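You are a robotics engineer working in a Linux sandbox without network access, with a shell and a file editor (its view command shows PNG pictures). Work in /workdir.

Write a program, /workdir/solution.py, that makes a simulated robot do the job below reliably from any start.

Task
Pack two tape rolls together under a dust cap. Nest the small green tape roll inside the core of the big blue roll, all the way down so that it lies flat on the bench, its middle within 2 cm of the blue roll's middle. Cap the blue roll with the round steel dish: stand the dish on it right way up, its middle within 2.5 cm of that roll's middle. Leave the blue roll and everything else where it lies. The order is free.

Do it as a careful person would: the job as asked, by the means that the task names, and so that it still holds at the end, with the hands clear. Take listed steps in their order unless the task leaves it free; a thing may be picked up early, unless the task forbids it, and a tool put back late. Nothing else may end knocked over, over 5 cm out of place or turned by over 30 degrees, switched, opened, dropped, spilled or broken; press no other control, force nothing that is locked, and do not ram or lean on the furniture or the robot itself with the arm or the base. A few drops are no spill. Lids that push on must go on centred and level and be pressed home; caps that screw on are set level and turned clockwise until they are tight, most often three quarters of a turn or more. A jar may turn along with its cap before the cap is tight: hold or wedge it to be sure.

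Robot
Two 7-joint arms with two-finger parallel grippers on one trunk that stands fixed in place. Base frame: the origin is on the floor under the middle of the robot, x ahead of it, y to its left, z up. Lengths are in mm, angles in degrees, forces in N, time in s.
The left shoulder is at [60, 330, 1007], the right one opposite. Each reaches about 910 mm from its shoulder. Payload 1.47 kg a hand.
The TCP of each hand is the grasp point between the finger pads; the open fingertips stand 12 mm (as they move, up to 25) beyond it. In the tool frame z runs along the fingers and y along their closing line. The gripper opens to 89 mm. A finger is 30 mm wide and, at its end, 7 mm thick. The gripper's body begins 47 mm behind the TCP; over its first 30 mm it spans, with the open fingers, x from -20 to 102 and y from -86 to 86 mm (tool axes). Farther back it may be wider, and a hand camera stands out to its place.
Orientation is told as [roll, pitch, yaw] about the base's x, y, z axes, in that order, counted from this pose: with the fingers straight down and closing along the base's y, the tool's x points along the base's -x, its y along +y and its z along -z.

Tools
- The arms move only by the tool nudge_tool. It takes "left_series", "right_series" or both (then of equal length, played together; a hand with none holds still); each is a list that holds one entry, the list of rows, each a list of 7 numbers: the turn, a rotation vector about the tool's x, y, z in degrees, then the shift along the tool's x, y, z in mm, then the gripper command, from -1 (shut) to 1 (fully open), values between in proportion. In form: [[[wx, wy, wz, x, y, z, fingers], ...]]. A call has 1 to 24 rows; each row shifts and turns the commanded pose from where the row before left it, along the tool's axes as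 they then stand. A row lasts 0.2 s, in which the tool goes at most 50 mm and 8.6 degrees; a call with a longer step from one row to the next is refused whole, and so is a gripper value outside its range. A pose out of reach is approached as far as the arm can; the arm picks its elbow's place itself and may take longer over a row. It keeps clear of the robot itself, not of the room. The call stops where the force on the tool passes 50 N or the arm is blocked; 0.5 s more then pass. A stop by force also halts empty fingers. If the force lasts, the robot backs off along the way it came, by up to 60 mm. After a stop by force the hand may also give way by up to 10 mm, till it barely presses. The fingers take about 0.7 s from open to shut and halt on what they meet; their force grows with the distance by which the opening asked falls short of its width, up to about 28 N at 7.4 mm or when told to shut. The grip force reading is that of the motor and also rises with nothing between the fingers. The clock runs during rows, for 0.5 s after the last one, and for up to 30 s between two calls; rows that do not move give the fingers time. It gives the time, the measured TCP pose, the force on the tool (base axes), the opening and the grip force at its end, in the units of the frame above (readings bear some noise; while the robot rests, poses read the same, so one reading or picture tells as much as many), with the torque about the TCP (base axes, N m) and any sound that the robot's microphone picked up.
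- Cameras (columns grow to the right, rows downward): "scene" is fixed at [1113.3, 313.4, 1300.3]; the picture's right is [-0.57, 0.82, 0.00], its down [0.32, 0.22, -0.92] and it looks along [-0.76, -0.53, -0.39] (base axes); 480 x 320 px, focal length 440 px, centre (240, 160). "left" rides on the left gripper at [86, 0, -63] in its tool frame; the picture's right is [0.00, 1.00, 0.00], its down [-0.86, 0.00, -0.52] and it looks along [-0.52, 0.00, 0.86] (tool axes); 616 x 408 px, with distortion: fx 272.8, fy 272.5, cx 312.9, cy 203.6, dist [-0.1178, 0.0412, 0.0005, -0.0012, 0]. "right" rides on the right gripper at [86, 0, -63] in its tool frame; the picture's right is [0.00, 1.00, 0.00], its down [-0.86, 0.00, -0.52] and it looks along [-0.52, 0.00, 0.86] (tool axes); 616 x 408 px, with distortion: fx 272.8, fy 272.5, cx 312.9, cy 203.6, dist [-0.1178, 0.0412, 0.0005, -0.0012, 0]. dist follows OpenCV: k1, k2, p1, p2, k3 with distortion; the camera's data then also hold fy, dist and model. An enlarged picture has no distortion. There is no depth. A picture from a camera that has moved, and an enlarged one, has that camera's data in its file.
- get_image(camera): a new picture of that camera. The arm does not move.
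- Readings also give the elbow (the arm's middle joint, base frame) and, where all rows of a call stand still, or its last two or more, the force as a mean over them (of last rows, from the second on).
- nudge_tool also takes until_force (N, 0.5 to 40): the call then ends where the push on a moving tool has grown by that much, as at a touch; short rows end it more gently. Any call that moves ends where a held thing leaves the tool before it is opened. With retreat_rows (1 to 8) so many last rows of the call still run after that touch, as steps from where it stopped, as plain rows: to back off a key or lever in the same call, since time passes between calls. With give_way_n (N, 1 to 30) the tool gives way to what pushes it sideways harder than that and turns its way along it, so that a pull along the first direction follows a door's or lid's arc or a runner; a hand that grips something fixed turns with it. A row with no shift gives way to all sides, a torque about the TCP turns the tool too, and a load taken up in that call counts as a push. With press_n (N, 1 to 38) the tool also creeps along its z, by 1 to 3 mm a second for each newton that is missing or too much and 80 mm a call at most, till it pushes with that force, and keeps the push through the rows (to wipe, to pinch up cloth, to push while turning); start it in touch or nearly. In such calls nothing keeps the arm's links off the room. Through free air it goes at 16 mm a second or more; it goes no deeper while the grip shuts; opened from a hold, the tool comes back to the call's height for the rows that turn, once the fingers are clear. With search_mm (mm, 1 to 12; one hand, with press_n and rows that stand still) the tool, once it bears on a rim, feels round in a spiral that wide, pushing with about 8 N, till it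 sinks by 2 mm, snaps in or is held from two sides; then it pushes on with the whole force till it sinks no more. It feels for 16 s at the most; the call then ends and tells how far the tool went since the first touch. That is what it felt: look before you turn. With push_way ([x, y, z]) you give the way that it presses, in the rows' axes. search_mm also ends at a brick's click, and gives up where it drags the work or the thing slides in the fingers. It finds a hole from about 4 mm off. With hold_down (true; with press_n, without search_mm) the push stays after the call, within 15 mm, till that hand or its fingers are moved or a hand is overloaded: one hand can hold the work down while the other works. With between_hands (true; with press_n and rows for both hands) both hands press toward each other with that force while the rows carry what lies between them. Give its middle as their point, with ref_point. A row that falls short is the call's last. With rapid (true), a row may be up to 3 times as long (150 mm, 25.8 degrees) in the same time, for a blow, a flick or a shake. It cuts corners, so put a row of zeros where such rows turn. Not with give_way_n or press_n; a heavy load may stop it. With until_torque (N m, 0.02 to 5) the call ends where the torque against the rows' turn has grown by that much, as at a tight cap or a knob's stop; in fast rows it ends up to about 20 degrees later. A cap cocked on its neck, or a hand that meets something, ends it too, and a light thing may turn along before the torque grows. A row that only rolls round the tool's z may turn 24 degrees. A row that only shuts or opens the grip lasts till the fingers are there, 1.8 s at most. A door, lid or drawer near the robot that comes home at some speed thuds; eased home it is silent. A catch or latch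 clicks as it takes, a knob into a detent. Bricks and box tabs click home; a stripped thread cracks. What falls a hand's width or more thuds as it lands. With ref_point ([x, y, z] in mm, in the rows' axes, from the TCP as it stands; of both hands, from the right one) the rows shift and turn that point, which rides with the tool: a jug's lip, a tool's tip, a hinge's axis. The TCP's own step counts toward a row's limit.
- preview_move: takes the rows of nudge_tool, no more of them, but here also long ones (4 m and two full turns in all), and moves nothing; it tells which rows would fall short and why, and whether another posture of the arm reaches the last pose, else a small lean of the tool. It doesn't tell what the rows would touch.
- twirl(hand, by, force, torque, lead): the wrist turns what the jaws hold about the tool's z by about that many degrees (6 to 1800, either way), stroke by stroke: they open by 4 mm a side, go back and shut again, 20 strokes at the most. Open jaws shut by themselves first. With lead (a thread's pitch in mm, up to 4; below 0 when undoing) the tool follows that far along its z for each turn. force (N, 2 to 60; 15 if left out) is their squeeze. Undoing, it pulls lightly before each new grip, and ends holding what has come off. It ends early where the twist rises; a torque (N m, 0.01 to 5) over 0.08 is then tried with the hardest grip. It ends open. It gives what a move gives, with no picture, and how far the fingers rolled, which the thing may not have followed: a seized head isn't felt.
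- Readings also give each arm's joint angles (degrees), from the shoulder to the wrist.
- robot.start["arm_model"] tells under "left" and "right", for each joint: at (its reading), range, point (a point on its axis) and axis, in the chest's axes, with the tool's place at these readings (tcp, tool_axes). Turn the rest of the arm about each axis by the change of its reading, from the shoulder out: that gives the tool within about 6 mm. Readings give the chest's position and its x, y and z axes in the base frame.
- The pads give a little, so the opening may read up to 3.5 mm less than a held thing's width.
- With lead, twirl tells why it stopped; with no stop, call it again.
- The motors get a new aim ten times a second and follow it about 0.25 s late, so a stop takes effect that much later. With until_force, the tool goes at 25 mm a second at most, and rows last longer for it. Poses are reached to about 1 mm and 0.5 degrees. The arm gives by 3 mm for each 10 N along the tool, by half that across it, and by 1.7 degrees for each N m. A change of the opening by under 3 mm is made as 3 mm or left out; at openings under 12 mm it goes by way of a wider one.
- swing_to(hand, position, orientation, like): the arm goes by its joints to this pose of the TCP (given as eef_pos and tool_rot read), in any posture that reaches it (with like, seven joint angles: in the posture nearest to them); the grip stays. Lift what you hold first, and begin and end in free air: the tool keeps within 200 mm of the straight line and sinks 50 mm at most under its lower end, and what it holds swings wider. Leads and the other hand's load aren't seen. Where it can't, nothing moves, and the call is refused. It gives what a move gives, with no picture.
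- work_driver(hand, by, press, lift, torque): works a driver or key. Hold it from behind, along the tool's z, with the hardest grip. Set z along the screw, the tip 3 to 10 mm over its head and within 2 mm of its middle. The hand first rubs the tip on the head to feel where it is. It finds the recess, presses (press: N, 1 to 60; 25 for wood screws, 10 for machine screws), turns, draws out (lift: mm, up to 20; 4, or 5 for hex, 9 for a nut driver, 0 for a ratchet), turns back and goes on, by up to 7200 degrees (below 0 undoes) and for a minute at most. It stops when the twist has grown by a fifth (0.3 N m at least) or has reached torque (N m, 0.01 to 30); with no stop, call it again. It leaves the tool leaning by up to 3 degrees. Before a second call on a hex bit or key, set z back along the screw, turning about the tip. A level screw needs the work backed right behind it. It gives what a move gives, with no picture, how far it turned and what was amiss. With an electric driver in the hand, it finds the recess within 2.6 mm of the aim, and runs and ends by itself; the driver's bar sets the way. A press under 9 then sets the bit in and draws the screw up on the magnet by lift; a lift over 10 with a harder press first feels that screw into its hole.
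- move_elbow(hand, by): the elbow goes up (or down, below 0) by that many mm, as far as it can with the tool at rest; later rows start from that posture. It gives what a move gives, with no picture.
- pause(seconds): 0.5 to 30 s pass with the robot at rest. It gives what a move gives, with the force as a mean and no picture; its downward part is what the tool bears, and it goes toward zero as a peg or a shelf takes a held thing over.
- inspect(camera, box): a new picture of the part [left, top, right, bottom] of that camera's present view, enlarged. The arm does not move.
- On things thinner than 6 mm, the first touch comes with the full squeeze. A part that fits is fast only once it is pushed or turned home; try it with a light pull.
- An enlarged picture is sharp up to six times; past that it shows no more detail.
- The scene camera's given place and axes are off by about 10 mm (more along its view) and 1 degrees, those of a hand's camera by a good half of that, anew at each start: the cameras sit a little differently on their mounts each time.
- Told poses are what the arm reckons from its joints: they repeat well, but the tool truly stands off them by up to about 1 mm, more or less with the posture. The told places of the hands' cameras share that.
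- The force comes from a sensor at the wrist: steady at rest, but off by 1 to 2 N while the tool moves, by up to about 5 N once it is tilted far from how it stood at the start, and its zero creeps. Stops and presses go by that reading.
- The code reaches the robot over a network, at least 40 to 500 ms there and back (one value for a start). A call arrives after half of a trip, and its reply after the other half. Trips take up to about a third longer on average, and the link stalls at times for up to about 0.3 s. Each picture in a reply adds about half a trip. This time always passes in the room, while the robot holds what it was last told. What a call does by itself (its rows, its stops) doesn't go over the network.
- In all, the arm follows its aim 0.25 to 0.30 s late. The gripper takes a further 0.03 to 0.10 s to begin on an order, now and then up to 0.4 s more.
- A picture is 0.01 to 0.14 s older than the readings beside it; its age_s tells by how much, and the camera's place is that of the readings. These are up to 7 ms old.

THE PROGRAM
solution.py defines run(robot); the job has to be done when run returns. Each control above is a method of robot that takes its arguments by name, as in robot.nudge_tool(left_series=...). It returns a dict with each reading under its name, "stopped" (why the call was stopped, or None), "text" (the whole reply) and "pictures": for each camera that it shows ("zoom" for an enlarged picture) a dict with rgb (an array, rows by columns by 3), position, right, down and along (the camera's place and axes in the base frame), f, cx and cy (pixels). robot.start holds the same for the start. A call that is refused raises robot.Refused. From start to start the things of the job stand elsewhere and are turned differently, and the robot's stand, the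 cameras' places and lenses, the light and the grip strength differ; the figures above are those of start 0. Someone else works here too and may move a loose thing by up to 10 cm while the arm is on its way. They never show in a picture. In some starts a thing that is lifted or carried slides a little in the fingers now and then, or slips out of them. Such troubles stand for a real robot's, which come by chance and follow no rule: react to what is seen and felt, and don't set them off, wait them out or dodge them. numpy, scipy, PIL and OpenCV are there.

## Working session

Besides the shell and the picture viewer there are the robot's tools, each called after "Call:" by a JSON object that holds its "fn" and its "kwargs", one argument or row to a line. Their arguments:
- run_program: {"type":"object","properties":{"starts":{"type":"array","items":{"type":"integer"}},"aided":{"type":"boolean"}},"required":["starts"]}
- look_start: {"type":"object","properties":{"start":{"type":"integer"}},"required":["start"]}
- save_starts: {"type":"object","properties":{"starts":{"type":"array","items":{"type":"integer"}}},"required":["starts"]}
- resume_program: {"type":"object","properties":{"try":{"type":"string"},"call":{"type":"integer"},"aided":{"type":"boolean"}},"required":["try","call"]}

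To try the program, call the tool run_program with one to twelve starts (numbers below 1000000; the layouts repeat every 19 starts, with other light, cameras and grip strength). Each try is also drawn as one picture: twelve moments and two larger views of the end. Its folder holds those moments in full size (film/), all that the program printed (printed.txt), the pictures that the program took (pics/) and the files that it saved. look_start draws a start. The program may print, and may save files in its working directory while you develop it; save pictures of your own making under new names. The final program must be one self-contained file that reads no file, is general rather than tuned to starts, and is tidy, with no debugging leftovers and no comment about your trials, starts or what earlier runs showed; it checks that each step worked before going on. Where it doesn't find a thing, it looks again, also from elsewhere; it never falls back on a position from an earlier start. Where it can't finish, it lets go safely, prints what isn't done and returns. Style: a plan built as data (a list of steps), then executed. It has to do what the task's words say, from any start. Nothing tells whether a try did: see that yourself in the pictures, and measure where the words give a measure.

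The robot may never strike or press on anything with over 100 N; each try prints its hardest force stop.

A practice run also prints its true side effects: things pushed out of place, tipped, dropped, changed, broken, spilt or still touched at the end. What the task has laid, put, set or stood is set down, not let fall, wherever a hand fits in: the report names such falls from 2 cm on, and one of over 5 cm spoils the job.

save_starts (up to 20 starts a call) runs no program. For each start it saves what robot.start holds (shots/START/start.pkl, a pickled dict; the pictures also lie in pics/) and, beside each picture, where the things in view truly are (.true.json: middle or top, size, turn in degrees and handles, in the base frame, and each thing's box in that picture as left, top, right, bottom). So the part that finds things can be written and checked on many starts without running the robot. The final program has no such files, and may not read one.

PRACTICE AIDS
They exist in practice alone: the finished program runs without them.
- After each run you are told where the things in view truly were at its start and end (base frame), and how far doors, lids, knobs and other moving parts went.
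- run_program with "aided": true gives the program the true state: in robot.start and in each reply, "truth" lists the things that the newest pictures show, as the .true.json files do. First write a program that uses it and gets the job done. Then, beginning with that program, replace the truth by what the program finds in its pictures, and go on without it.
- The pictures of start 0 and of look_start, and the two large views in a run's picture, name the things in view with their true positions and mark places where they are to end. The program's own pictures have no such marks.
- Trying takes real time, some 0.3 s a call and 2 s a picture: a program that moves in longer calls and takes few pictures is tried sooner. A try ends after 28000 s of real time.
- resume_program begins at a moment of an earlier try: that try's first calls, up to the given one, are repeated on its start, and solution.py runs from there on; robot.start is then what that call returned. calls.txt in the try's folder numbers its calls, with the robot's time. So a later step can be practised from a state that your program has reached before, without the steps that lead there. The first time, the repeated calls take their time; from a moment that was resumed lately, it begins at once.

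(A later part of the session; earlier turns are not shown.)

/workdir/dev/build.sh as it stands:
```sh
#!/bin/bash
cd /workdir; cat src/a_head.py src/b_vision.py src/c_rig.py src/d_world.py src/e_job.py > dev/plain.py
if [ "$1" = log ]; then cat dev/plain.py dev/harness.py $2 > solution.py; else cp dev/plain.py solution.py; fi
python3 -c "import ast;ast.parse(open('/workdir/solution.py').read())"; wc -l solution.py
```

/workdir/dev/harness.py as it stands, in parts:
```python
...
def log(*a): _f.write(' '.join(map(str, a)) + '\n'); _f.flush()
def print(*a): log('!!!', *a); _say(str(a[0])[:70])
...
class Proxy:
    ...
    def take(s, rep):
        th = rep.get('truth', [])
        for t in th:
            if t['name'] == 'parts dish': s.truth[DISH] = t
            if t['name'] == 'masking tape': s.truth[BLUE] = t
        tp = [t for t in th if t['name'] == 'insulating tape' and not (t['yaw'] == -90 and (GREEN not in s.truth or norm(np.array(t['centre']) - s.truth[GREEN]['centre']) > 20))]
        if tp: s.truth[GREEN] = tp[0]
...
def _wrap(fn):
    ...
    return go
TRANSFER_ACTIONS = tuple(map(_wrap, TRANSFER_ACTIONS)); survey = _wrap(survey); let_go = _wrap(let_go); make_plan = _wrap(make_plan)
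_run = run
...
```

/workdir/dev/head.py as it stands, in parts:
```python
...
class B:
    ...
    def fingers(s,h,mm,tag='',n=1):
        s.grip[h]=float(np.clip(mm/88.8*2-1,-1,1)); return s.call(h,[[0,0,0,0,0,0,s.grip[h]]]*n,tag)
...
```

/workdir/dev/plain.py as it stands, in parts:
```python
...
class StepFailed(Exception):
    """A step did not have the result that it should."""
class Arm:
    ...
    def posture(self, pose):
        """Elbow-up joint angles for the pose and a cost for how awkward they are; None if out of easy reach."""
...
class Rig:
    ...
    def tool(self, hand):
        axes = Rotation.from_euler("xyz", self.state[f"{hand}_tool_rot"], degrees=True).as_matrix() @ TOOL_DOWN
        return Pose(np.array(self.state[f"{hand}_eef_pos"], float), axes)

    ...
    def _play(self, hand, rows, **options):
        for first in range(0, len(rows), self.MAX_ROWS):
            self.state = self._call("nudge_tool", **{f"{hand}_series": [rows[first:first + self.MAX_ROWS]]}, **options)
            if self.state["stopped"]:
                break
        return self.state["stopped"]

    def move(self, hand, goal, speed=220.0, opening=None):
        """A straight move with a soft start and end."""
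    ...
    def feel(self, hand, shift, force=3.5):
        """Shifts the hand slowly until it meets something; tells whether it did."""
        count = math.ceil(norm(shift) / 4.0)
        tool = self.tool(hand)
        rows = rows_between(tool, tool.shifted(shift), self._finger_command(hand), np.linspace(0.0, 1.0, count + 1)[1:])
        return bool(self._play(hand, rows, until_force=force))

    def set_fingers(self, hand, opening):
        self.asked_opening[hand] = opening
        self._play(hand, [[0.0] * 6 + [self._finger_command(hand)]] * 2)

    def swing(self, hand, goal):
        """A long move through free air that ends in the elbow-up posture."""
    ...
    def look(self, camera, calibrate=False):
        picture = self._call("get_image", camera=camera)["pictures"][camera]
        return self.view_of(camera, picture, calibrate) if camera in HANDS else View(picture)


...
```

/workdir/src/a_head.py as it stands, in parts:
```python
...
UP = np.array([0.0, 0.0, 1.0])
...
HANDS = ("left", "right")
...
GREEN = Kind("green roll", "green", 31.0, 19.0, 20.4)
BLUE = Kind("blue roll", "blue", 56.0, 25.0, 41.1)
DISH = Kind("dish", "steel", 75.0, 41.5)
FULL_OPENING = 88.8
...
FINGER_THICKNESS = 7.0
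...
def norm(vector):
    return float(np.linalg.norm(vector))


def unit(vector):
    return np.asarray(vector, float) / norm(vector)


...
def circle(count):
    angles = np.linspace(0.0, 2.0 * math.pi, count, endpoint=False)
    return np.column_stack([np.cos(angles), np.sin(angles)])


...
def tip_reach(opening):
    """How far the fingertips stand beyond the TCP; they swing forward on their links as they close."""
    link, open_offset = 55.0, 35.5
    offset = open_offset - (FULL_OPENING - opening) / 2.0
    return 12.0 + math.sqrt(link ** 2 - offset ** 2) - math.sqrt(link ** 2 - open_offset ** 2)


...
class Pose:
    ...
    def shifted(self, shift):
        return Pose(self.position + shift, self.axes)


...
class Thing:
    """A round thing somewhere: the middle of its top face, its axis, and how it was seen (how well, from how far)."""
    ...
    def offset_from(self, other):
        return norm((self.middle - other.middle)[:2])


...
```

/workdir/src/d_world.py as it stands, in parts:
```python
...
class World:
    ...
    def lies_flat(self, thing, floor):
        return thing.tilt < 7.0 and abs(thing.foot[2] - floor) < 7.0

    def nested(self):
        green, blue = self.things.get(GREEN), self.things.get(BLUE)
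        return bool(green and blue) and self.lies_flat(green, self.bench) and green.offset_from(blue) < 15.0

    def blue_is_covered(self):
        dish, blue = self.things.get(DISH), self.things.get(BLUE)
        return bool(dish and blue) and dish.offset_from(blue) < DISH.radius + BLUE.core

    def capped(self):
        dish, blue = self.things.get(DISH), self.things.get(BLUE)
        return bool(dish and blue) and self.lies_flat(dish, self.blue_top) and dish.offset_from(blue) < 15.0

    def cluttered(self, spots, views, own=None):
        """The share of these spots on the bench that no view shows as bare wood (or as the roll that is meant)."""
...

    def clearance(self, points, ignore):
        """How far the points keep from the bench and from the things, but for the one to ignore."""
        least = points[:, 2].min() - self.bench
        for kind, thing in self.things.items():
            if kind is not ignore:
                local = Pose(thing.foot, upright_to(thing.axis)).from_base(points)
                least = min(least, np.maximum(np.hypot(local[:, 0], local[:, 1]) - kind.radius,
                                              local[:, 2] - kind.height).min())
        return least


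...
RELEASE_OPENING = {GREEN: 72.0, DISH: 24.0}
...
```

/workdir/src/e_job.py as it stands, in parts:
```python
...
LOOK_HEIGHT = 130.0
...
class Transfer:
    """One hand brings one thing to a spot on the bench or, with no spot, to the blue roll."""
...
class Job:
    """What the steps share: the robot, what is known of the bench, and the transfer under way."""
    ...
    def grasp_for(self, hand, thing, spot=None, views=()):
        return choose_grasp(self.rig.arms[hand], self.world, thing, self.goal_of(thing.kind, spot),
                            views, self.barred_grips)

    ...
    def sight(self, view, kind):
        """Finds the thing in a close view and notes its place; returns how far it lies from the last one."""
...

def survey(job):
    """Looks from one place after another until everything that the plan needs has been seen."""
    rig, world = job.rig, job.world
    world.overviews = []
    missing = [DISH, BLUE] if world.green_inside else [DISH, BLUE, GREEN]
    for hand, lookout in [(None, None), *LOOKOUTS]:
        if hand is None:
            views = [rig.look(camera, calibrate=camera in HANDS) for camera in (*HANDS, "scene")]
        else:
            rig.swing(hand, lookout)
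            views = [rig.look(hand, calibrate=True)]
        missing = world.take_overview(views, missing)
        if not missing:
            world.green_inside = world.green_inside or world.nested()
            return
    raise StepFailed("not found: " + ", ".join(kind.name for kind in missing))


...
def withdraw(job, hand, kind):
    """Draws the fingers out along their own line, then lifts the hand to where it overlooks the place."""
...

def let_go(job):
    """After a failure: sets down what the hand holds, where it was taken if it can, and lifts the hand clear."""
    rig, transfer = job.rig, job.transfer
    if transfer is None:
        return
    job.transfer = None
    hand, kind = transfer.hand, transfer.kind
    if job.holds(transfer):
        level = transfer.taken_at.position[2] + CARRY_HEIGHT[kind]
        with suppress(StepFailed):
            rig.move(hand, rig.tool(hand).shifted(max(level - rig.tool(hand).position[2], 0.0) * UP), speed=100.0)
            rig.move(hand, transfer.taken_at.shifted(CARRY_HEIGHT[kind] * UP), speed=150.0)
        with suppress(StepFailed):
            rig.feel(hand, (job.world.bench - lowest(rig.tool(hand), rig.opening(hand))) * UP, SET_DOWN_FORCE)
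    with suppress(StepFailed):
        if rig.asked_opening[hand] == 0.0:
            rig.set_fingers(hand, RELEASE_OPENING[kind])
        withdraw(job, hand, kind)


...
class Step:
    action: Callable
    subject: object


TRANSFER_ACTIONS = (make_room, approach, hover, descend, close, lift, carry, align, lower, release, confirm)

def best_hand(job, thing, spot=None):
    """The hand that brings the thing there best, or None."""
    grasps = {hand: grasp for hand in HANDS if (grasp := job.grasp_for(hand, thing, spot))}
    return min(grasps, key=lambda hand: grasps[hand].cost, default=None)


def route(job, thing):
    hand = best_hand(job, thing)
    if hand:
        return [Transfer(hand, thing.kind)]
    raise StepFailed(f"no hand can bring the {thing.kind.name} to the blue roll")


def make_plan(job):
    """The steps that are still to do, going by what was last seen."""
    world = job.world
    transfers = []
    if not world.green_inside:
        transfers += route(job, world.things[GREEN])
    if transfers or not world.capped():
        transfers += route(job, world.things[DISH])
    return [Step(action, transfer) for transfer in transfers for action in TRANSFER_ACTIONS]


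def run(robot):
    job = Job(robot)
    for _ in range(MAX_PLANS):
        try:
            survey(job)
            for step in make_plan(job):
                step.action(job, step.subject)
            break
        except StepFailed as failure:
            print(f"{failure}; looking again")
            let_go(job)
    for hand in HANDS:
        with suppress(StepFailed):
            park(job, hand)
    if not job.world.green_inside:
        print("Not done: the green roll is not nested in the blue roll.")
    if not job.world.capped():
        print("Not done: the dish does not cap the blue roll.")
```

Call:
{"fn": "run_program", "kwargs": {
  "starts": [3,4,5,7,8,9,10,11],
  "aided": true
}}

```text
start 3: the program ran to its end; ended at 64 s after 44 calls; force stops 0; side effects: none; picture: runs/007_start3/film.png
truly, at the start (base frame, mm): insulating tape middle [664.0, -39.0, 869.0], turned -6.0 degrees; bench front top [570.0, 175.0, 860.0], turned -90.0 degrees; parts dish middle [547.0, 256.0, 881.0], turned 11.0 degrees; masking tape middle [486.0, 38.0, 872.0], turned -90.0 degrees; insulating tape middle [610.0, -200.0, 869.0], turned -90.0 degrees
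truly, at the end (base frame, mm): insulating tape middle [487.0, 38.0, 869.0], turned -7.0 degrees; bench front top [570.0, 175.0, 860.0], turned -90.0 degrees; parts dish middle [484.0, 40.0, 906.0], turned 14.0 degrees; masking tape middle [486.0, 38.0, 872.0], turned -90.0 degrees; insulating tape middle [610.0, -200.0, 869.0], turned -90.0 degrees; vice jaw middle [449.0, -880.0, 930.0], slid to 0.0 (shut 0.0, open 80.0)
truly, parts that move: transmitter switch turns from -12 (shut) to 12 (open) degrees: -12 at the start, -12 to -12 on the way, -12 at the end; flap lever turns from -25 (shut) to 25 (open) degrees: -25 at the start, -25 to -25 on the way, -25 at the end; aileron trim knob turns from -90 (shut) to 90 (open) degrees: -0 at the start, -0 to -0 on the way, -0 at the end; aileron stick turns from 0 (shut) to 25 (open) degrees: 0 at the start, 0 to 0 on the way, 0 at the end; vice jaw slides from 0 (shut) to 80 (open) mm: 0 at the start, 0 to 0 on the way, 0 at the end

start 4: the program ran to its end; ended at 78 s after 56 calls; force stops 0; side effects: none; picture: runs/007_start4/film.png
truly, at the start (base frame, mm): insulating tape middle [437.0, 7.0, 869.0], turned -72.0 degrees; bench front top [520.0, 225.0, 860.0], turned -90.0 degrees; parts dish middle [553.0, 615.0, 881.0], turned -16.0 degrees; masking tape middle [447.0, 185.0, 872.0], turned -90.0 degrees; insulating tape middle [560.0, -68.0, 869.0], turned -90.0 degrees; battery plug middle [716.0, 426.0, 894.0], turned -90.0 degrees; flight battery middle [716.0, 462.0, 876.0], turned -90.0 degrees; long black supply lead middle [754.0, 470.0, 863.0]; long red supply lead middle [756.0, 465.0, 863.0]; transmitter switch middle [729.0, -45.0, 905.0], turned to -12.0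 degrees (shut -12.0, open 12.0); radio receiver middle [780.0, 439.0, 865.0], turned -90.0 degrees; red battery lead middle [751.0, 323.0, 871.0]; black battery lead middle [748.0, 316.0, 871.0]; aileron trim knob middle [732.0, -155.0, 910.0], turned to -0.0 degrees (shut -90.0, open 90.0); controller power lead middle [794.0, 429.0, 863.0]; flap lever middle [779.0, -54.0, 922.0], turned to -25.0 degrees (shut -25.0, open 25.0)
truly, at the end (base frame, mm): bench front top [520.0, 225.0, 860.0], turned -90.0 degrees; parts dish middle [448.0, 185.0, 906.0], turned -63.0 degrees; masking tape middle [448.0, 184.0, 872.0], turned -90.0 degrees; vice jaw middle [399.0, -830.0, 930.0], slid to 0.0 (shut 0.0, open 80.0); bench scale tare button middle [689.0, -570.0, 879.0], slid to -0.0 (shut 0.0, open 2.0); battery plug middle [716.0, 426.0, 894.0], turned -90.0 degrees; vice screw bar middle [325.0, -830.0, 906.0], turned to 0.0 degrees (shut 0.0, open -200.0); flight battery middle [716.0, 462.0, 876.0], turned -90.0 degrees; test servo lead middle [714.0, -382.0, 861.0]; servo horn middle [719.0, -312.0, 901.0], turned to 20.0 degrees (shut -62.0, open 62.0); flux brush middle [688.0, -665.0, 864.0], turned 90.0 degrees; black test servo middle [715.0, -300.0, 879.0], turned -90.0 degrees
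truly, parts that move: transmitter switch turns from -12 (shut) to 12 (open) degrees: -12 at the start, -12 to -12 on the way, -12 at the end; aileron trim knob turns from -90 (shut) to 90 (open) degrees: -0 at the start, -0 to -0 on the way, -0 at the end; flap lever turns from -25 (shut) to 25 (open) degrees: -25 at the start, -25 to -25 on the way, -25 at the end; aileron stick turns from 0 (shut) to 25 (open) degrees: 0 at the start, 0 to 0 on the way, 0 at the end; tester switch turns from -12 (shut) to 12 (open) degrees: -12 at the start, -12 to -12 on the way, -12 at the end; servo horn turns from -62 (shut) to 62 (open) degrees: 20 at the start, 20 to 20 on the way, 20 at the end; vice jaw slides from 0 (shut) to 80 (open) mm: 0 at the start, 0 to 0 on the way, 0 at the end; bench scale tare button slides from 0 (shut) to 2 (open) mm: -0 at the start, -0 to -0 on the way, -0 at the end
the green roll has been moved; looking again

start 5: the program ran to its end; ended at 85 s after 46 calls; force stops 0; side effects: none; picture: runs/007_start5/film.png
truly, at the start (base frame, mm): insulating tape middle [561.0, -284.0, 869.0], turned -113.0 degrees; bench front top [620.0, 225.0, 860.0], turned -90.0 degrees; parts dish middle [604.0, 192.0, 881.0], turned -103.0 degrees; masking tape middle [682.0, -10.0, 872.0], turned -90.0 degrees; vice screw bar middle [425.0, -830.0, 906.0], turned to 0.0 degrees (shut 0.0, open -200.0); vice jaw middle [499.0, -830.0, 930.0], slid to 0.0 (shut 0.0, open 80.0)
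truly, at the end (base frame, mm): insulating tape middle [684.0, -4.0, 869.0], turned -99.0 degrees; bench front top [620.0, 225.0, 860.0], turned -90.0 degrees; parts dish middle [682.0, -10.0, 906.0], turned -102.0 degrees; masking tape middle [683.0, -10.0, 872.0], turned -90.0 degrees; insulating tape middle [660.0, -328.0, 869.0], turned -90.0 degrees; vice screw bar middle [425.0, -830.0, 906.0], turned to 0.0 degrees (shut 0.0, open -200.0); vice jaw middle [499.0, -830.0, 930.0], slid to 0.0 (shut 0.0, open 80.0)
truly, parts that move: vice screw bar turns from 0 (shut) to -200 (open) degrees: 0 at the start, 0 to 0 on the way, 0 at the end; vice jaw slides from 0 (shut) to 80 (open) mm: 0 at the start, 0 to 0 on the way, 0 at the end; servo horn turns from -62 (shut) to 62 (open) degrees: 20 at the start, 20 to 20 on the way, 20 at the end; aileron trim knob turns from -90 (shut) to 90 (open) degrees: -0 at the start, -0 to -0 on the way, -0 at the end; aileron stick turns from 0 (shut) to 25 (open) degrees: 0 at the start, 0 to 0 on the way, 0 at the end; transmitter switch turns from -12 (shut) to 12 (open) degrees: -12 at the start, -12 to -12 on the way, -12 at the end; tester knob turns from -120 (shut) to 120 (open) degrees: -0 at the start, -0 to -0 on the way, -0 at the end; tester switch turns from -12 (shut) to 12 (open) degrees: -12 at the start, -12 to -12 on the way, -12 at the end

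start 7: the program ran to its end; ended at 72 s after 54 calls; force stops 0; side effects: none; picture: runs/007_start7/film.png
truly, at the start (base frame, mm): insulating tape middle [481.0, -263.0, 869.0], turned -115.0 degrees; bench front top [570.0, 225.0, 860.0], turned -90.0 degrees; parts dish middle [505.0, 292.0, 881.0], turned -177.0 degrees; masking tape middle [600.0, 12.0, 872.0], turned -90.0 degrees; insulating tape middle [610.0, -213.0, 869.0], turned -90.0 degrees
truly, at the end (base frame, mm): bench front top [570.0, 225.0, 860.0], turned -90.0 degrees; parts dish middle [597.0, 14.0, 906.0], turned -177.0 degrees; masking tape middle [601.0, 13.0, 872.0], turned -90.0 degrees; vice jaw middle [449.0, -830.0, 930.0], slid to 0.0 (shut 0.0, open 80.0); vice screw bar middle [375.0, -830.0, 906.0], turned to 0.0 degrees (shut 0.0, open -200.0); insulating tape middle [610.0, -213.0, 869.0], turned -90.0 degrees; bench scale tare button middle [739.0, -570.0, 879.0], slid to -0.0 (shut 0.0, open 2.0); battery plug middle [766.0, 426.0, 894.0], turned -90.0 degrees
truly, parts that move: servo horn turns from -62 (shut) to 62 (open) degrees: 20 at the start, 20 to 20 on the way, 20 at the end; aileron trim knob turns from -90 (shut) to 90 (open) degrees: -0 at the start, -0 to -0 on the way, -0 at the end; transmitter switch turns from -12 (shut) to 12 (open) degrees: -12 at the start, -12 to -12 on the way, -12 at the end; aileron stick turns from 0 (shut) to 25 (open) degrees: 0 at the start, 0 to 0 on the way, 0 at the end; tester switch turns from -12 (shut) to 12 (open) degrees: -12 at the start, -12 to -12 on the way, -12 at the end; tester knob turns from -120 (shut) to 120 (open) degrees: -0 at the start, -0 to -0 on the way, -0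 at the end; flap lever turns from -25 (shut) to 25 (open) degrees: -25 at the start, -25 to -25 on the way, -25 at the end; bench scale tare button slides from 0 (shut) to 2 (open) mm: -0 at the start, -0 to -0 on the way, -0 at the end
the dish has been moved; looking again

start 8: the program ran to its end; ended at 60 s after 47 calls; force stops 0; side effects: none; picture: runs/007_start8/film.png
truly, at the start (base frame, mm): insulating tape middle [538.0, -252.0, 869.0], turned 103.0 degrees; bench front top [520.0, 175.0, 860.0], turned -90.0 degrees; parts dish middle [509.0, 141.0, 881.0], turned -64.0 degrees; masking tape middle [446.0, -71.0, 872.0], turned -90.0 degrees; insulating tape middle [452.0, -300.0, 869.0], turned -90.0 degrees
truly, at the end (base frame, mm): bench front top [520.0, 175.0, 860.0], turned -90.0 degrees; parts dish middle [450.0, -72.0, 906.0], turned -64.0 degrees; masking tape middle [447.0, -72.0, 872.0], turned -90.0 degrees; insulating tape middle [452.0, -300.0, 869.0], turned -90.0 degrees; servo horn middle [719.0, -362.0, 901.0], turned to 20.0 degrees (shut -62.0, open 62.0); test servo lead middle [714.0, -432.0, 861.0]; black test servo middle [715.0, -350.0, 879.0], turned -90.0 degrees; vice jaw middle [399.0, -880.0, 930.0], slid to 0.0 (shut 0.0, open 80.0)
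truly, parts that move: aileron trim knob turns from -90 (shut) to 90 (open) degrees: -0 at the start, -0 to -0 on the way, -0 at the end; servo horn turns from -62 (shut) to 62 (open) degrees: 20 at the start, 20 to 20 on the way, 20 at the end; transmitter switch turns from -12 (shut) to 12 (open) degrees: -12 at the start, -12 to -12 on the way, -12 at the end; aileron stick turns from 0 (shut) to 25 (open) degrees: 0 at the start, 0 to 0 on the way, 0 at the end; flap lever turns from -25 (shut) to 25 (open) degrees: -25 at the start, -25 to -25 on the way, -25 at the end; tester switch turns from -12 (shut) to 12 (open) degrees: -12 at the start, -12 to -12 on the way, -12 at the end; tester knob turns from -120 (shut) to 120 (open) degrees: -0 at the start, -0 to -0 on the way, -0 at the end; vice jaw slides from 0 (shut) to 80 (open) mm: 0 at the start, 0 to 0 on the way, 0 at the end

start 9: the program ran to its end; ended at 60 s after 46 calls; force stops 0; side effects: none; picture: runs/007_start9/film.png
truly, at the start (base frame, mm): insulating tape middle [666.0, 177.0, 869.0], turned -11.0 degrees; bench front top [570.0, 225.0, 860.0], turned -90.0 degrees; parts dish middle [625.0, 463.0, 881.0], turned -84.0 degrees; masking tape middle [525.0, 291.0, 872.0], turned -90.0 degrees; battery plug middle [766.0, 426.0, 894.0], turned -90.0 degrees; flight battery middle [766.0, 462.0, 876.0], turned -90.0 degrees
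truly, at the end (base frame, mm): bench front top [570.0, 225.0, 860.0], turned -90.0 degrees; parts dish middle [526.0, 289.0, 906.0], turned -108.0 degrees; masking tape middle [526.0, 290.0, 872.0], turned -90.0 degrees; vice jaw middle [449.0, -830.0, 930.0], slid to 0.0 (shut 0.0, open 80.0); vice screw bar middle [375.0, -830.0, 906.0], turned to 0.0 degrees (shut 0.0, open -200.0)
truly, parts that move: vice jaw slides from 0 (shut) to 80 (open) mm: 0 at the start, 0 to 0 on the way, 0 at the end; vice screw bar turns from 0 (shut) to -200 (open) degrees: 0 at the start, 0 to 0 on the way, 0 at the end; bench scale tare button slides from 0 (shut) to 2 (open) mm: -0 at the start, -0 to -0 on the way, -0 at the end; tweezers prong turns from 0 (shut) to 5 (open) degrees: -0 at the start, -0 to -0 on the way, -0 at the end

start 10: the program ran to its end; ended at 59 s after 45 calls; force stops 0; side effects: none; picture: runs/007_start10/film.png
truly, at the start (base frame, mm): insulating tape middle [561.0, -147.0, 869.0], turned -90.0 degrees; bench front top [520.0, 175.0, 860.0], turned -90.0 degrees; parts dish middle [536.0, 78.0, 881.0], turned 129.0 degrees; masking tape middle [430.0, -104.0, 872.0], turned -90.0 degrees; insulating tape middle [560.0, -332.0, 869.0], turned -90.0 degrees; servo horn middle [719.0, -362.0, 901.0], turned to 20.0 degrees (shut -62.0, open 62.0); aileron trim knob middle [732.0, -205.0, 910.0], turned to -0.0 degrees (shut -90.0, open 90.0); black test servo middle [715.0, -350.0, 879.0], turned -90.0 degrees; test servo lead middle [714.0, -432.0, 861.0]; aileron stick middle [792.0, -196.0, 925.0], turned to 0.0 degrees (shut 0.0, open 25.0); radio transmitter middle [786.0, -150.0, 885.0], turned -90.0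 degrees; flap lever middle [779.0, -104.0, 922.0], turned to -25.0 degrees (shut -25.0, open 25.0)
truly, at the end (base frame, mm): bench front top [520.0, 175.0, 860.0], turned -90.0 degrees; parts dish middle [429.0, -101.0, 906.0], turned 114.0 degrees; masking tape middle [431.0, -105.0, 872.0], turned -90.0 degrees; insulating tape middle [560.0, -332.0, 869.0], turned -90.0 degrees; servo horn middle [719.0, -362.0, 901.0], turned to 20.0 degrees (shut -62.0, open 62.0); test servo lead middle [714.0, -432.0, 861.0]; black test servo middle [715.0, -350.0, 879.0], turned -90.0 degrees; vice jaw middle [399.0, -880.0, 930.0], slid to 0.0 (shut 0.0, open 80.0)
truly, parts that move: servo horn turns from -62 (shut) to 62 (open) degrees: 20 at the start, 20 to 20 on the way, 20 at the end; aileron trim knob turns from -90 (shut) to 90 (open) degrees: -0 at the start, -0 to -0 on the way, -0 at the end; aileron stick turns from 0 (shut) to 25 (open) degrees: 0 at the start, 0 to 0 on the way, 0 at the end; flap lever turns from -25 (shut) to 25 (open) degrees: -25 at the start, -25 to -25 on the way, -25 at the end; tester switch turns from -12 (shut) to 12 (open) degrees: -12 at the start, -12 to -12 on the way, -12 at the end; tester knob turns from -120 (shut) to 120 (open) degrees: -0 at the start, -0 to -0 on the way, -0 at the end; transmitter switch turns from -12 (shut) to 12 (open) degrees: -12 at the start, -12 to -12 on the way, -12 at the end; vice jaw slides from 0 (shut) to 80 (open) mm: 0 at the start, 0 to 0 on the way, 0 at the end

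start 11: the program ran to its end; ended at 79 s after 46 calls; force stops 0; side effects: none; picture: runs/007_start11/film.png
truly, at the start (base frame, mm): insulating tape middle [481.0, -154.0, 869.0], turned -17.0 degrees; bench front top [570.0, 125.0, 860.0], turned -90.0 degrees; parts dish middle [505.0, 75.0, 881.0], turned 93.0 degrees; masking tape middle [651.0, 48.0, 872.0], turned -90.0 degrees; insulating tape middle [610.0, -278.0, 869.0], turned -90.0 degrees
truly, at the end (base frame, mm): bench front top [570.0, 125.0, 860.0], turned -90.0 degrees; parts dish middle [650.0, 47.0, 906.0], turned 92.0 degrees; masking tape middle [651.0, 48.0, 872.0], turned -90.0 degrees; insulating tape middle [610.0, -278.0, 869.0], turned -90.0 degrees; servo horn middle [769.0, -412.0, 901.0], turned to 20.0 degrees (shut -62.0, open 62.0)
truly, parts that move: servo horn turns from -62 (shut) to 62 (open) degrees: 20 at the start, 20 to 20 on the way, 20 at the end; transmitter switch turns from -12 (shut) to 12 (open) degrees: -12 at the start, -12 to -12 on the way, -12 at the end; aileron trim knob turns from -90 (shut) to 90 (open) degrees: -0 at the start, -0 to -0 on the way, -0 at the end; flap lever turns from -25 (shut) to 25 (open) degrees: -25 at the start, -25 to -25 on the way, -25 at the end; aileron stick turns from 0 (shut) to 25 (open) degrees: 0 at the start, 0 to 0 on the way, 0 at the end; tester switch turns from -12 (shut) to 12 (open) degrees: -12 at the start, -12 to -12 on the way, -12 at the end
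```

```bash
cd /workdir; cat > dev/summ.py <<'EOF'
import sys,re,glob,numpy as np
for d in sorted(glob.glob(f'/workdir/runs/{sys.argv[1]}_start*'),key=lambda s:int(s.split('start')[-1])):
    L=open(d+'/out.txt').read().split('\n'); step=''; o=[]; first=None; last=None; fmax=0; g0=None
    def tr(l):
        return {k:(np.array(eval('['+v+']')),t) for k,v,t in re.findall(r' ([sbg])\[([-\d,]+)\](/\d+)?',l)}
    for l in L:
        if l.startswith('>'): step=l[2:]
        elif l.startswith('!!!'): o.append('!'+l[4:40])
        elif ' F [' in l:
            T=tr(l); first=first or T; last=T
            fmax=max(fmax,np.linalg.norm(eval(re.search(r'F (\[.*?\])',l).group(1))))
            if step.startswith('lower') and 'green' in step and 'g' in T: o.append(f"gdrop{T['g'][0][2]-869}")
            if step.startswith('lower') and 'dish' in step and 's' in T: o.append(f"slow{T['s'][0][2]-906}{T['s'][1]}")
            if step.startswith('release') and 'green' in step and 'g' in T and 'b' in T: g0=np.linalg.norm((T['g'][0]-T['b'][0])[:2]),T['g'][0][2],T['g'][1]
            if step.startswith(('lift','carry','align')) and 'dish' in step and 's' in T and T['s'][1] and int(T['s'][1][1:])>2: o.append(step[:2]+T['s'][1])
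        elif l.startswith('   =') and step.startswith('approach'):
            o.append(step.split()[1][0]+step.split()[2][0]+' b'+re.search(r'bench (\S+)',l).group(1)[1:])
        elif l.startswith('   =') and step.startswith('descend') and 'green' in step: o.append('>'+re.search(r'bench (\S+)',l).group(1)[1:])
    print(d.split('start')[-1].rjust(4),'g',g0 and f'{g0[0]:.0f}mm z{g0[1]}{g0[2]}','s',f"{np.linalg.norm((last['s'][0]-last['b'][0])[:2]):.0f}mm z{last['s'][0][2]}{last['s'][1]}" if 's' in last and 'b' in last else '?','bmove',f"{np.linalg.norm(last['b'][0]-first['b'][0]):.0f}" if 'b' in first else '?',f'F{fmax:.0f}',' '.join(o))
EOF
python3 dev/summ.py 007; grep -h -A1 "^> \(carry\|align\|lower\) .* green" runs/007_start5/out.txt | cut -c1-200; grep -B1 -A8 "> align right green" runs/007_start5/out.txt | cut -c1-200
```

```text
   3 g 1mm z869 s 3mm z906 bmove 0 F3 rg b60.0 >60.4 gdrop16 rd b60.4 slow0
   4 g 1mm z869 s 1mm z906 bmove 1 F3 rg b61.4 !the green roll has been moved; looki rg b59.4 >60.2 gdrop16 ld b60.2 slow0
   5 g 6mm z869 s 1mm z906 bmove 1 F3 rg b59.8 >60.6 gdrop16 rd b60.6 slow0
   7 g 5mm z869 s 4mm z906 bmove 1 F3 rg b59.2 >59.9 gdrop16 rd b59.9 !the dish has been moved; looking aga rd b59.9 slow0
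   8 g 1mm z869 s 3mm z906 bmove 1 F3 rg b60.1 >60.0 gdrop16 ld b60.0 slow0
   9 g 2mm z869 s 1mm z906 bmove 1 F4 lg b58.2 >60.5 gdrop15 ld b60.5 al/3 slow2/2
  10 g None s 4mm z906 bmove 1 F3 rg b59.1 >60.6 ld b60.6 slow0
  11 g 1mm z869 s 1mm z906 bmove 0 F3 lg b59.0 >60.0 gdrop16 ld b60.0 slow0
> carry right green roll
   16 nudge t 35.6 r [643.1, -97.7, 931.9] [0, -5, 0] F [0.0, -0.1, 0.1] o 61.2 27.6 s[604,192,881] b[682,-10,872] g[646,-98,909] 
--
> align right green roll
   18 nudge t 38.7 r [676.4, -11.7, 931.0] [0, -5, 0] F [-0.2, -0.6, -0.1] o 61.2 27.8 s[604,192,881] b[682,-10,872] g[679,-12,908] 
--
> lower right green roll
   22 nudge t 44.5 r [678.0, -9.0, 907.5] [0, -5, 0] F [0.0, 0.1, 0.8] o 61.2 28.2 s[604,192,881] b[682,-10,872] g[681,-9,885] ["stopped in row 9 (right hand): TOUCH; the commanded pose now lies on th
   = cpu 0.1 bench 860.6 | s [3.1 1.7 0.3] t0 s0.97 | b [-1.1 -0.9  1.1] t0 s0.68 | g [ 1.3  0.3 -2.2] t0 s0.79
> align right green roll
   18 nudge t 38.7 r [676.4, -11.7, 931.0] [0, -5, 0] F [-0.2, -0.6, -0.1] o 61.2 27.8 s[604,192,881] b[682,-10,872] g[679,-12,908] 
   19 pic right
   20 nudge t 40.8 r [677.5, -9.2, 931.0] [0, -5, 0] F [0.2, -0.1, -0.5] o 61.2 27.8 s[604,192,881] b[682,-10,872] g[680,-10,908] 
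   21 pic right
   = cpu 0.2 bench 860.6 | s [3.1 1.7 0.3] t0 s0.97 | b [-0.5  0.4  1.1] t0 s0.71 | g [ 1.1 -0.1 -0.7] t0 s0.78
> lower right green roll
   22 nudge t 44.5 r [678.0, -9.0, 907.5] [0, -5, 0] F [0.0, 0.1, 0.8] o 61.2 28.2 s[604,192,881] b[682,-10,872] g[681,-9,885] ["stopped in row 9 (right hand): TOUCH; the commanded pose now lies on th
   = cpu 0.0 bench 860.6 | s [3.1 1.7 0.3] t0 s0.97 | b [-0.5  0.4  1.1] t0 s0.71 | g [ 0.6  0.2 -1.2] t0 s0.00
```

View /workdir/runs/007_start11/film.png

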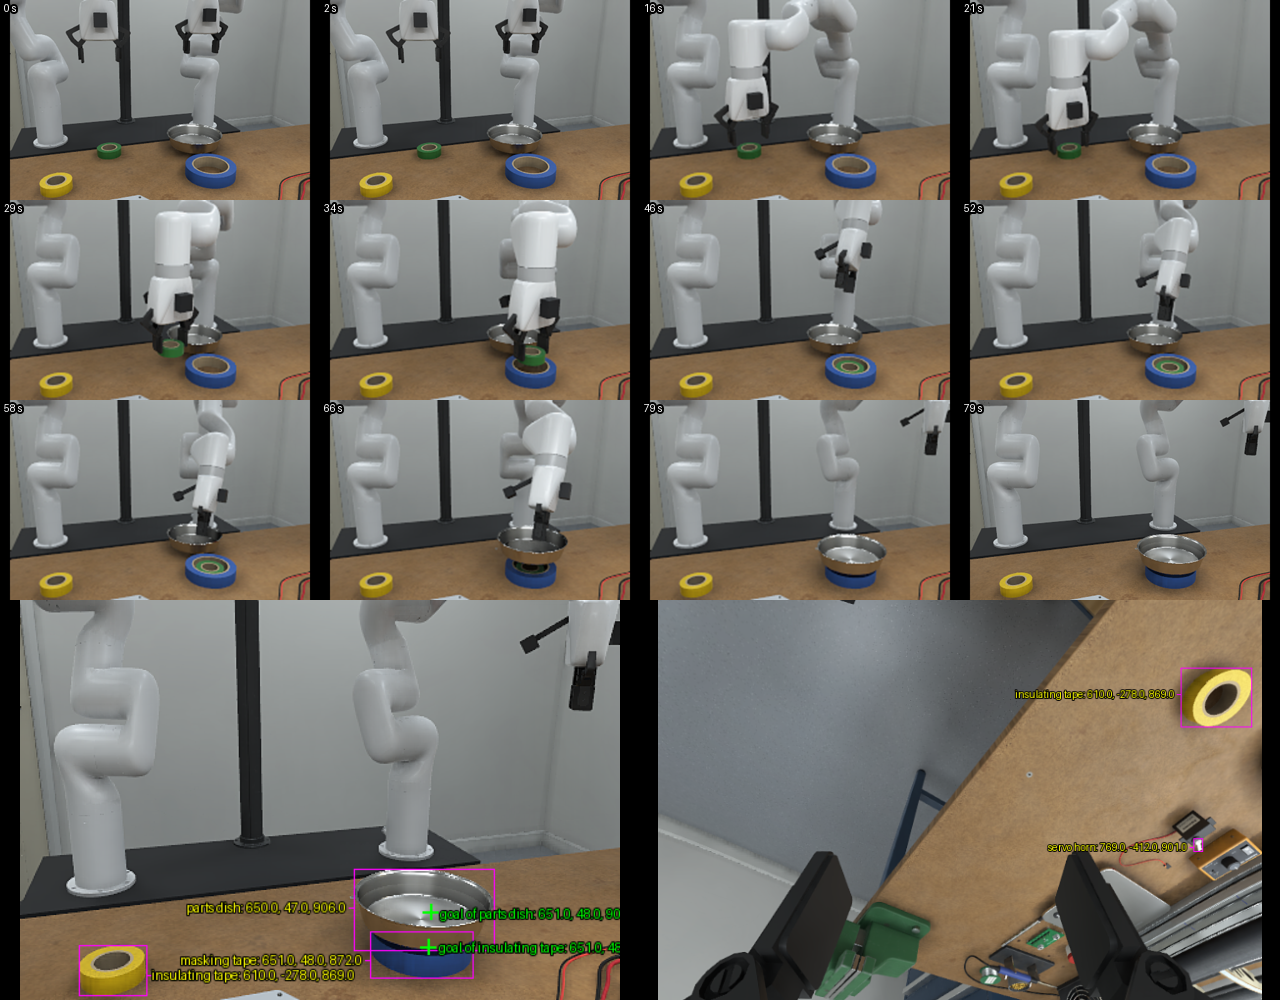

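```bash
cd /workdir; python3 - <<'EOF'
p='/workdir/src/e_job.py'; s=open(p).read()
s=s.replace('''def let_go(job):''','''def push_in(job, transfer):
    """Slides the green roll off the blue one's edge into the core, with the back of the shut fingers."""
    rig, world, hand = job.rig, job.world, transfer.hand
    rig.swing(hand, pushing_poses(rig.arms[hand], world)[0].shifted(LOOK_HEIGHT * UP))
    rig.set_fingers(hand, FULL_OPENING)
    view = rig.look(hand, calibrate=True)
    job.sight(view, BLUE)
    job.sight(view, GREEN)
    if world.leans_in_core():
        first, last = pushing_poses(rig.arms[hand], world)
        rig.move(hand, first.shifted(GREEN.radius * UP), opening=0.0)
        if not rig.feel(hand, -GREEN.radius * UP):
            rig.feel(hand, last.position - first.position)
        rig.move(hand, rig.tool(hand).shifted(GREEN.radius * UP), speed=100.0)
        rig.set_fingers(hand, RELEASE_OPENING[GREEN])
        withdraw(job, hand, GREEN)


def let_go(job):''')
old=s[s.index("def best_hand"):s.index("def run(robot)")]
new='''def best_hand(job, thing, spot=None):
    """The hand that brings the thing there best, or None."""
    grasps = {hand: grasp for hand in HANDS if (grasp := job.grasp_for(hand, thing, spot))}
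    return min(grasps, key=lambda hand: grasps[hand].cost, default=None)


def steps_of(transfer, actions=TRANSFER_ACTIONS):
    return [Step(action, transfer) for action in actions]


def bring_to_blue(job, thing):
    hand = best_hand(job, thing)
    return steps_of(Transfer(hand, thing.kind)) if hand else set_aside(job, thing)


def set_aside(job, thing):
    """Steps that take the thing to a bare spot of the bench from where a hand can bring it to the blue roll."""
    for spot in job.world.free_spots(thing)[:6]:
        first = best_hand(job, thing, spot)
        if first and best_hand(job, Thing(thing.kind, spot + thing.kind.height * UP)):
            return steps_of(Transfer(first, thing.kind, spot))
    raise StepFailed(f"no hand can bring the {thing.kind.name} to the blue roll")


def make_plan(job):
    """The steps that can be laid down from what was last seen; none when the job is done."""
    world = job.world
    if world.green_inside:
        return [] if world.capped() else bring_to_blue(job, world.things[DISH])
    if world.blue_is_covered():
        return set_aside(job, world.things[DISH])
    if world.leans_in_core():
        hand = min(HANDS, key=lambda hand: norm(job.rig.arms[hand].shoulder - world.things[BLUE].top))
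        return steps_of(Transfer(hand, GREEN), (make_room, push_in, confirm))
    return bring_to_blue(job, world.things[GREEN])


'''
s=s.replace(old,new)
s=s.replace('''            survey(job)
            for step in make_plan(job):
                step.action(job, step.subject)
            break
        except StepFailed as failure:
            print(f"{failure}; looking again")
            let_go(job)
''','''            if not up_to_date:
                survey(job)
            plan = make_plan(job)
            if not plan:
                break
            for step in plan:
                step.action(job, step.transfer)
            up_to_date = True
        except StepFailed as failure:
            print(f"{failure}; looking again")
            let_go(job)
            up_to_date = False
''').replace("""    job = Job(robot)
    for _""","""    job, up_to_date = Job(robot), False
    for _""").replace("    subject: object\n","    transfer: Transfer\n")
open(p,'w').write(s)

p='/workdir/src/d_world.py'; s=open(p).read()
s=s.replace('''    def blue_is_covered(self):''','''    def leans_in_core(self):
        green, blue = self.things[GREEN], self.things[BLUE]
        return green.offset_from(blue) < GREEN.radius and not self.lies_flat(green, self.blue_top) and not self.nested()

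    def blue_is_covered(self):''')
s=s.replace('''    def clearance(self, points, ignore):''','''    def free_spots(self, thing):
        """Spots of bare wood with room for the thing, those that make the shortest way to the blue roll first."""
        radius, blue = thing.kind.radius + 25.0, self.things[BLUE]
        disc = np.vstack([share * radius * circle(24) for share in (0.3, 0.65, 1.0)])
        others = [other for other in self.things.values() if other is not thing]
        spots = [np.append(blue.top[:2] + reach * way, self.bench) for reach in (170.0, 230.0, 300.0) for way in circle(24)]
        spots = [spot for spot in spots if all(norm((spot - other.top)[:2]) > radius + other.kind.radius for other in others)
                 and self.cluttered(spot[:2] + disc, self.overviews) < 0.02]
        return sorted(spots, key=lambda spot: norm(spot - thing.foot) + 1.5 * norm(spot - blue.foot))

    def clearance(self, points, ignore):''')
s+='''

def pushing_poses(arm, world):
    """Where the shut fingers begin and end the push that takes the leaning green roll into the core."""
    green, blue = world.things[GREEN], world.things[BLUE]
    outward = unit((green.middle - blue.middle - GREEN.radius * green.axis) * (1.0, 1.0, 0.0))
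    over_blue = blue.top + (tip_reach(0.0) + 2.5) * UP
    reaches = (green.offset_from(blue) + GREEN.radius + 10.0, GREEN.radius - 1.0)
    options = []
    for side in (1.0, -1.0):
        axes = np.column_stack([np.cross(side * outward, -UP), side * outward, -UP])
        poses = [Pose(over_blue + (reach + FINGER_THICKNESS) * outward, axes) for reach in reaches]
        postures = [arm.posture(pose) for pose in poses]
        if all(postures):
            options.append((abs(postures[0][0][6] + 120.0), poses))
    if not options:
        raise StepFailed("no posture reaches the leaning green roll")
    return min(options, key=lambda option: option[0])[1]
'''
open(p,'w').write(s)
p='/workdir/dev/harness.py'; s=open(p).read()
s=s.replace("TRANSFER_ACTIONS = tuple(map(_wrap, TRANSFER_ACTIONS)); ","_steps_of = steps_of\ndef steps_of(t, actions=TRANSFER_ACTIONS): return _steps_of(t, [_wrap(_hooks.get(a.__name__, a)) for a in actions])\n_hooks = {}\n")
s=s.replace("norm(np.array(t['centre']) - s.truth[GREEN]['centre']) > 20))]","norm(np.array(t['centre']) - s.truth[GREEN]['centre']) > 20) and abs(t['centre'][1] - s.yellow) < 2)]")
s=s.replace("tp = [t for t in th if t['name'] == 'insulating tape' and not (t['yaw'] == -90 and (GREEN not in s.truth or norm(np.array(t['centre']) - s.truth[GREEN]['centre']) > 20) and abs(t['centre'][1] - s.yellow) < 2)]",
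 "front = [t for t in th if t['name'] == 'bench front']\n        if front: s.x0 = front[0]['top'][0]\n        tp = [t for t in th if t['name'] == 'insulating tape' and not (t['yaw'] == -90 and t['tilt'] == 0 and t['centre'][2] == 869)] or [t for t in th if t['name'] == 'insulating tape' and len([u for u in th if u['name'] == 'insulating tape']) == 2 and t['centre'][1] == max(u['centre'][1] for u in th if u['name'] == 'insulating tape')]")
open(p,'w').write(s)
EOF
cat > dev/exp_drop.py <<'EOF'

_lower = lower; _count = [0]
def lower(job, t):
    if t.kind is KIND and _count[0] < TIMES and t.spot is None:
        seed = int(abs(job.rig.robot.start['right_eef_pos'][1] * 10 + job.world.things[BLUE].top[0] // 20)) + _count[0]; _count[0] += 1
        rng = np.random.default_rng(seed); d = rng.uniform(*RANGE); a = rng.uniform(0, 6.28)
        if KIND is DISH or d > 40: a = rng.uniform(0.3, 1.9) * (1 if KIND is DISH else -1)
        log('DROP', round(d), round(math.degrees(a)))
        job.rig.move(t.hand, job.rig.tool(t.hand).shifted(np.array([d * math.cos(a), d * math.sin(a), 0])), 100.0)
        job.rig._play(t.hand, [[0.0] * 6 + [RELEASE_OPENING[KIND] / 44.4 - 1]] * 2)
        raise StepFailed('TEST DROP')
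    return _lower(job, t)
_hooks['lower'] = lower
EOF
(cat dev/exp_drop.py; echo "KIND, TIMES, RANGE = GREEN, 1, (8, 24)") > dev/exp.py; dev/build.sh log dev/exp.py
```

```text
1277 solution.py
```

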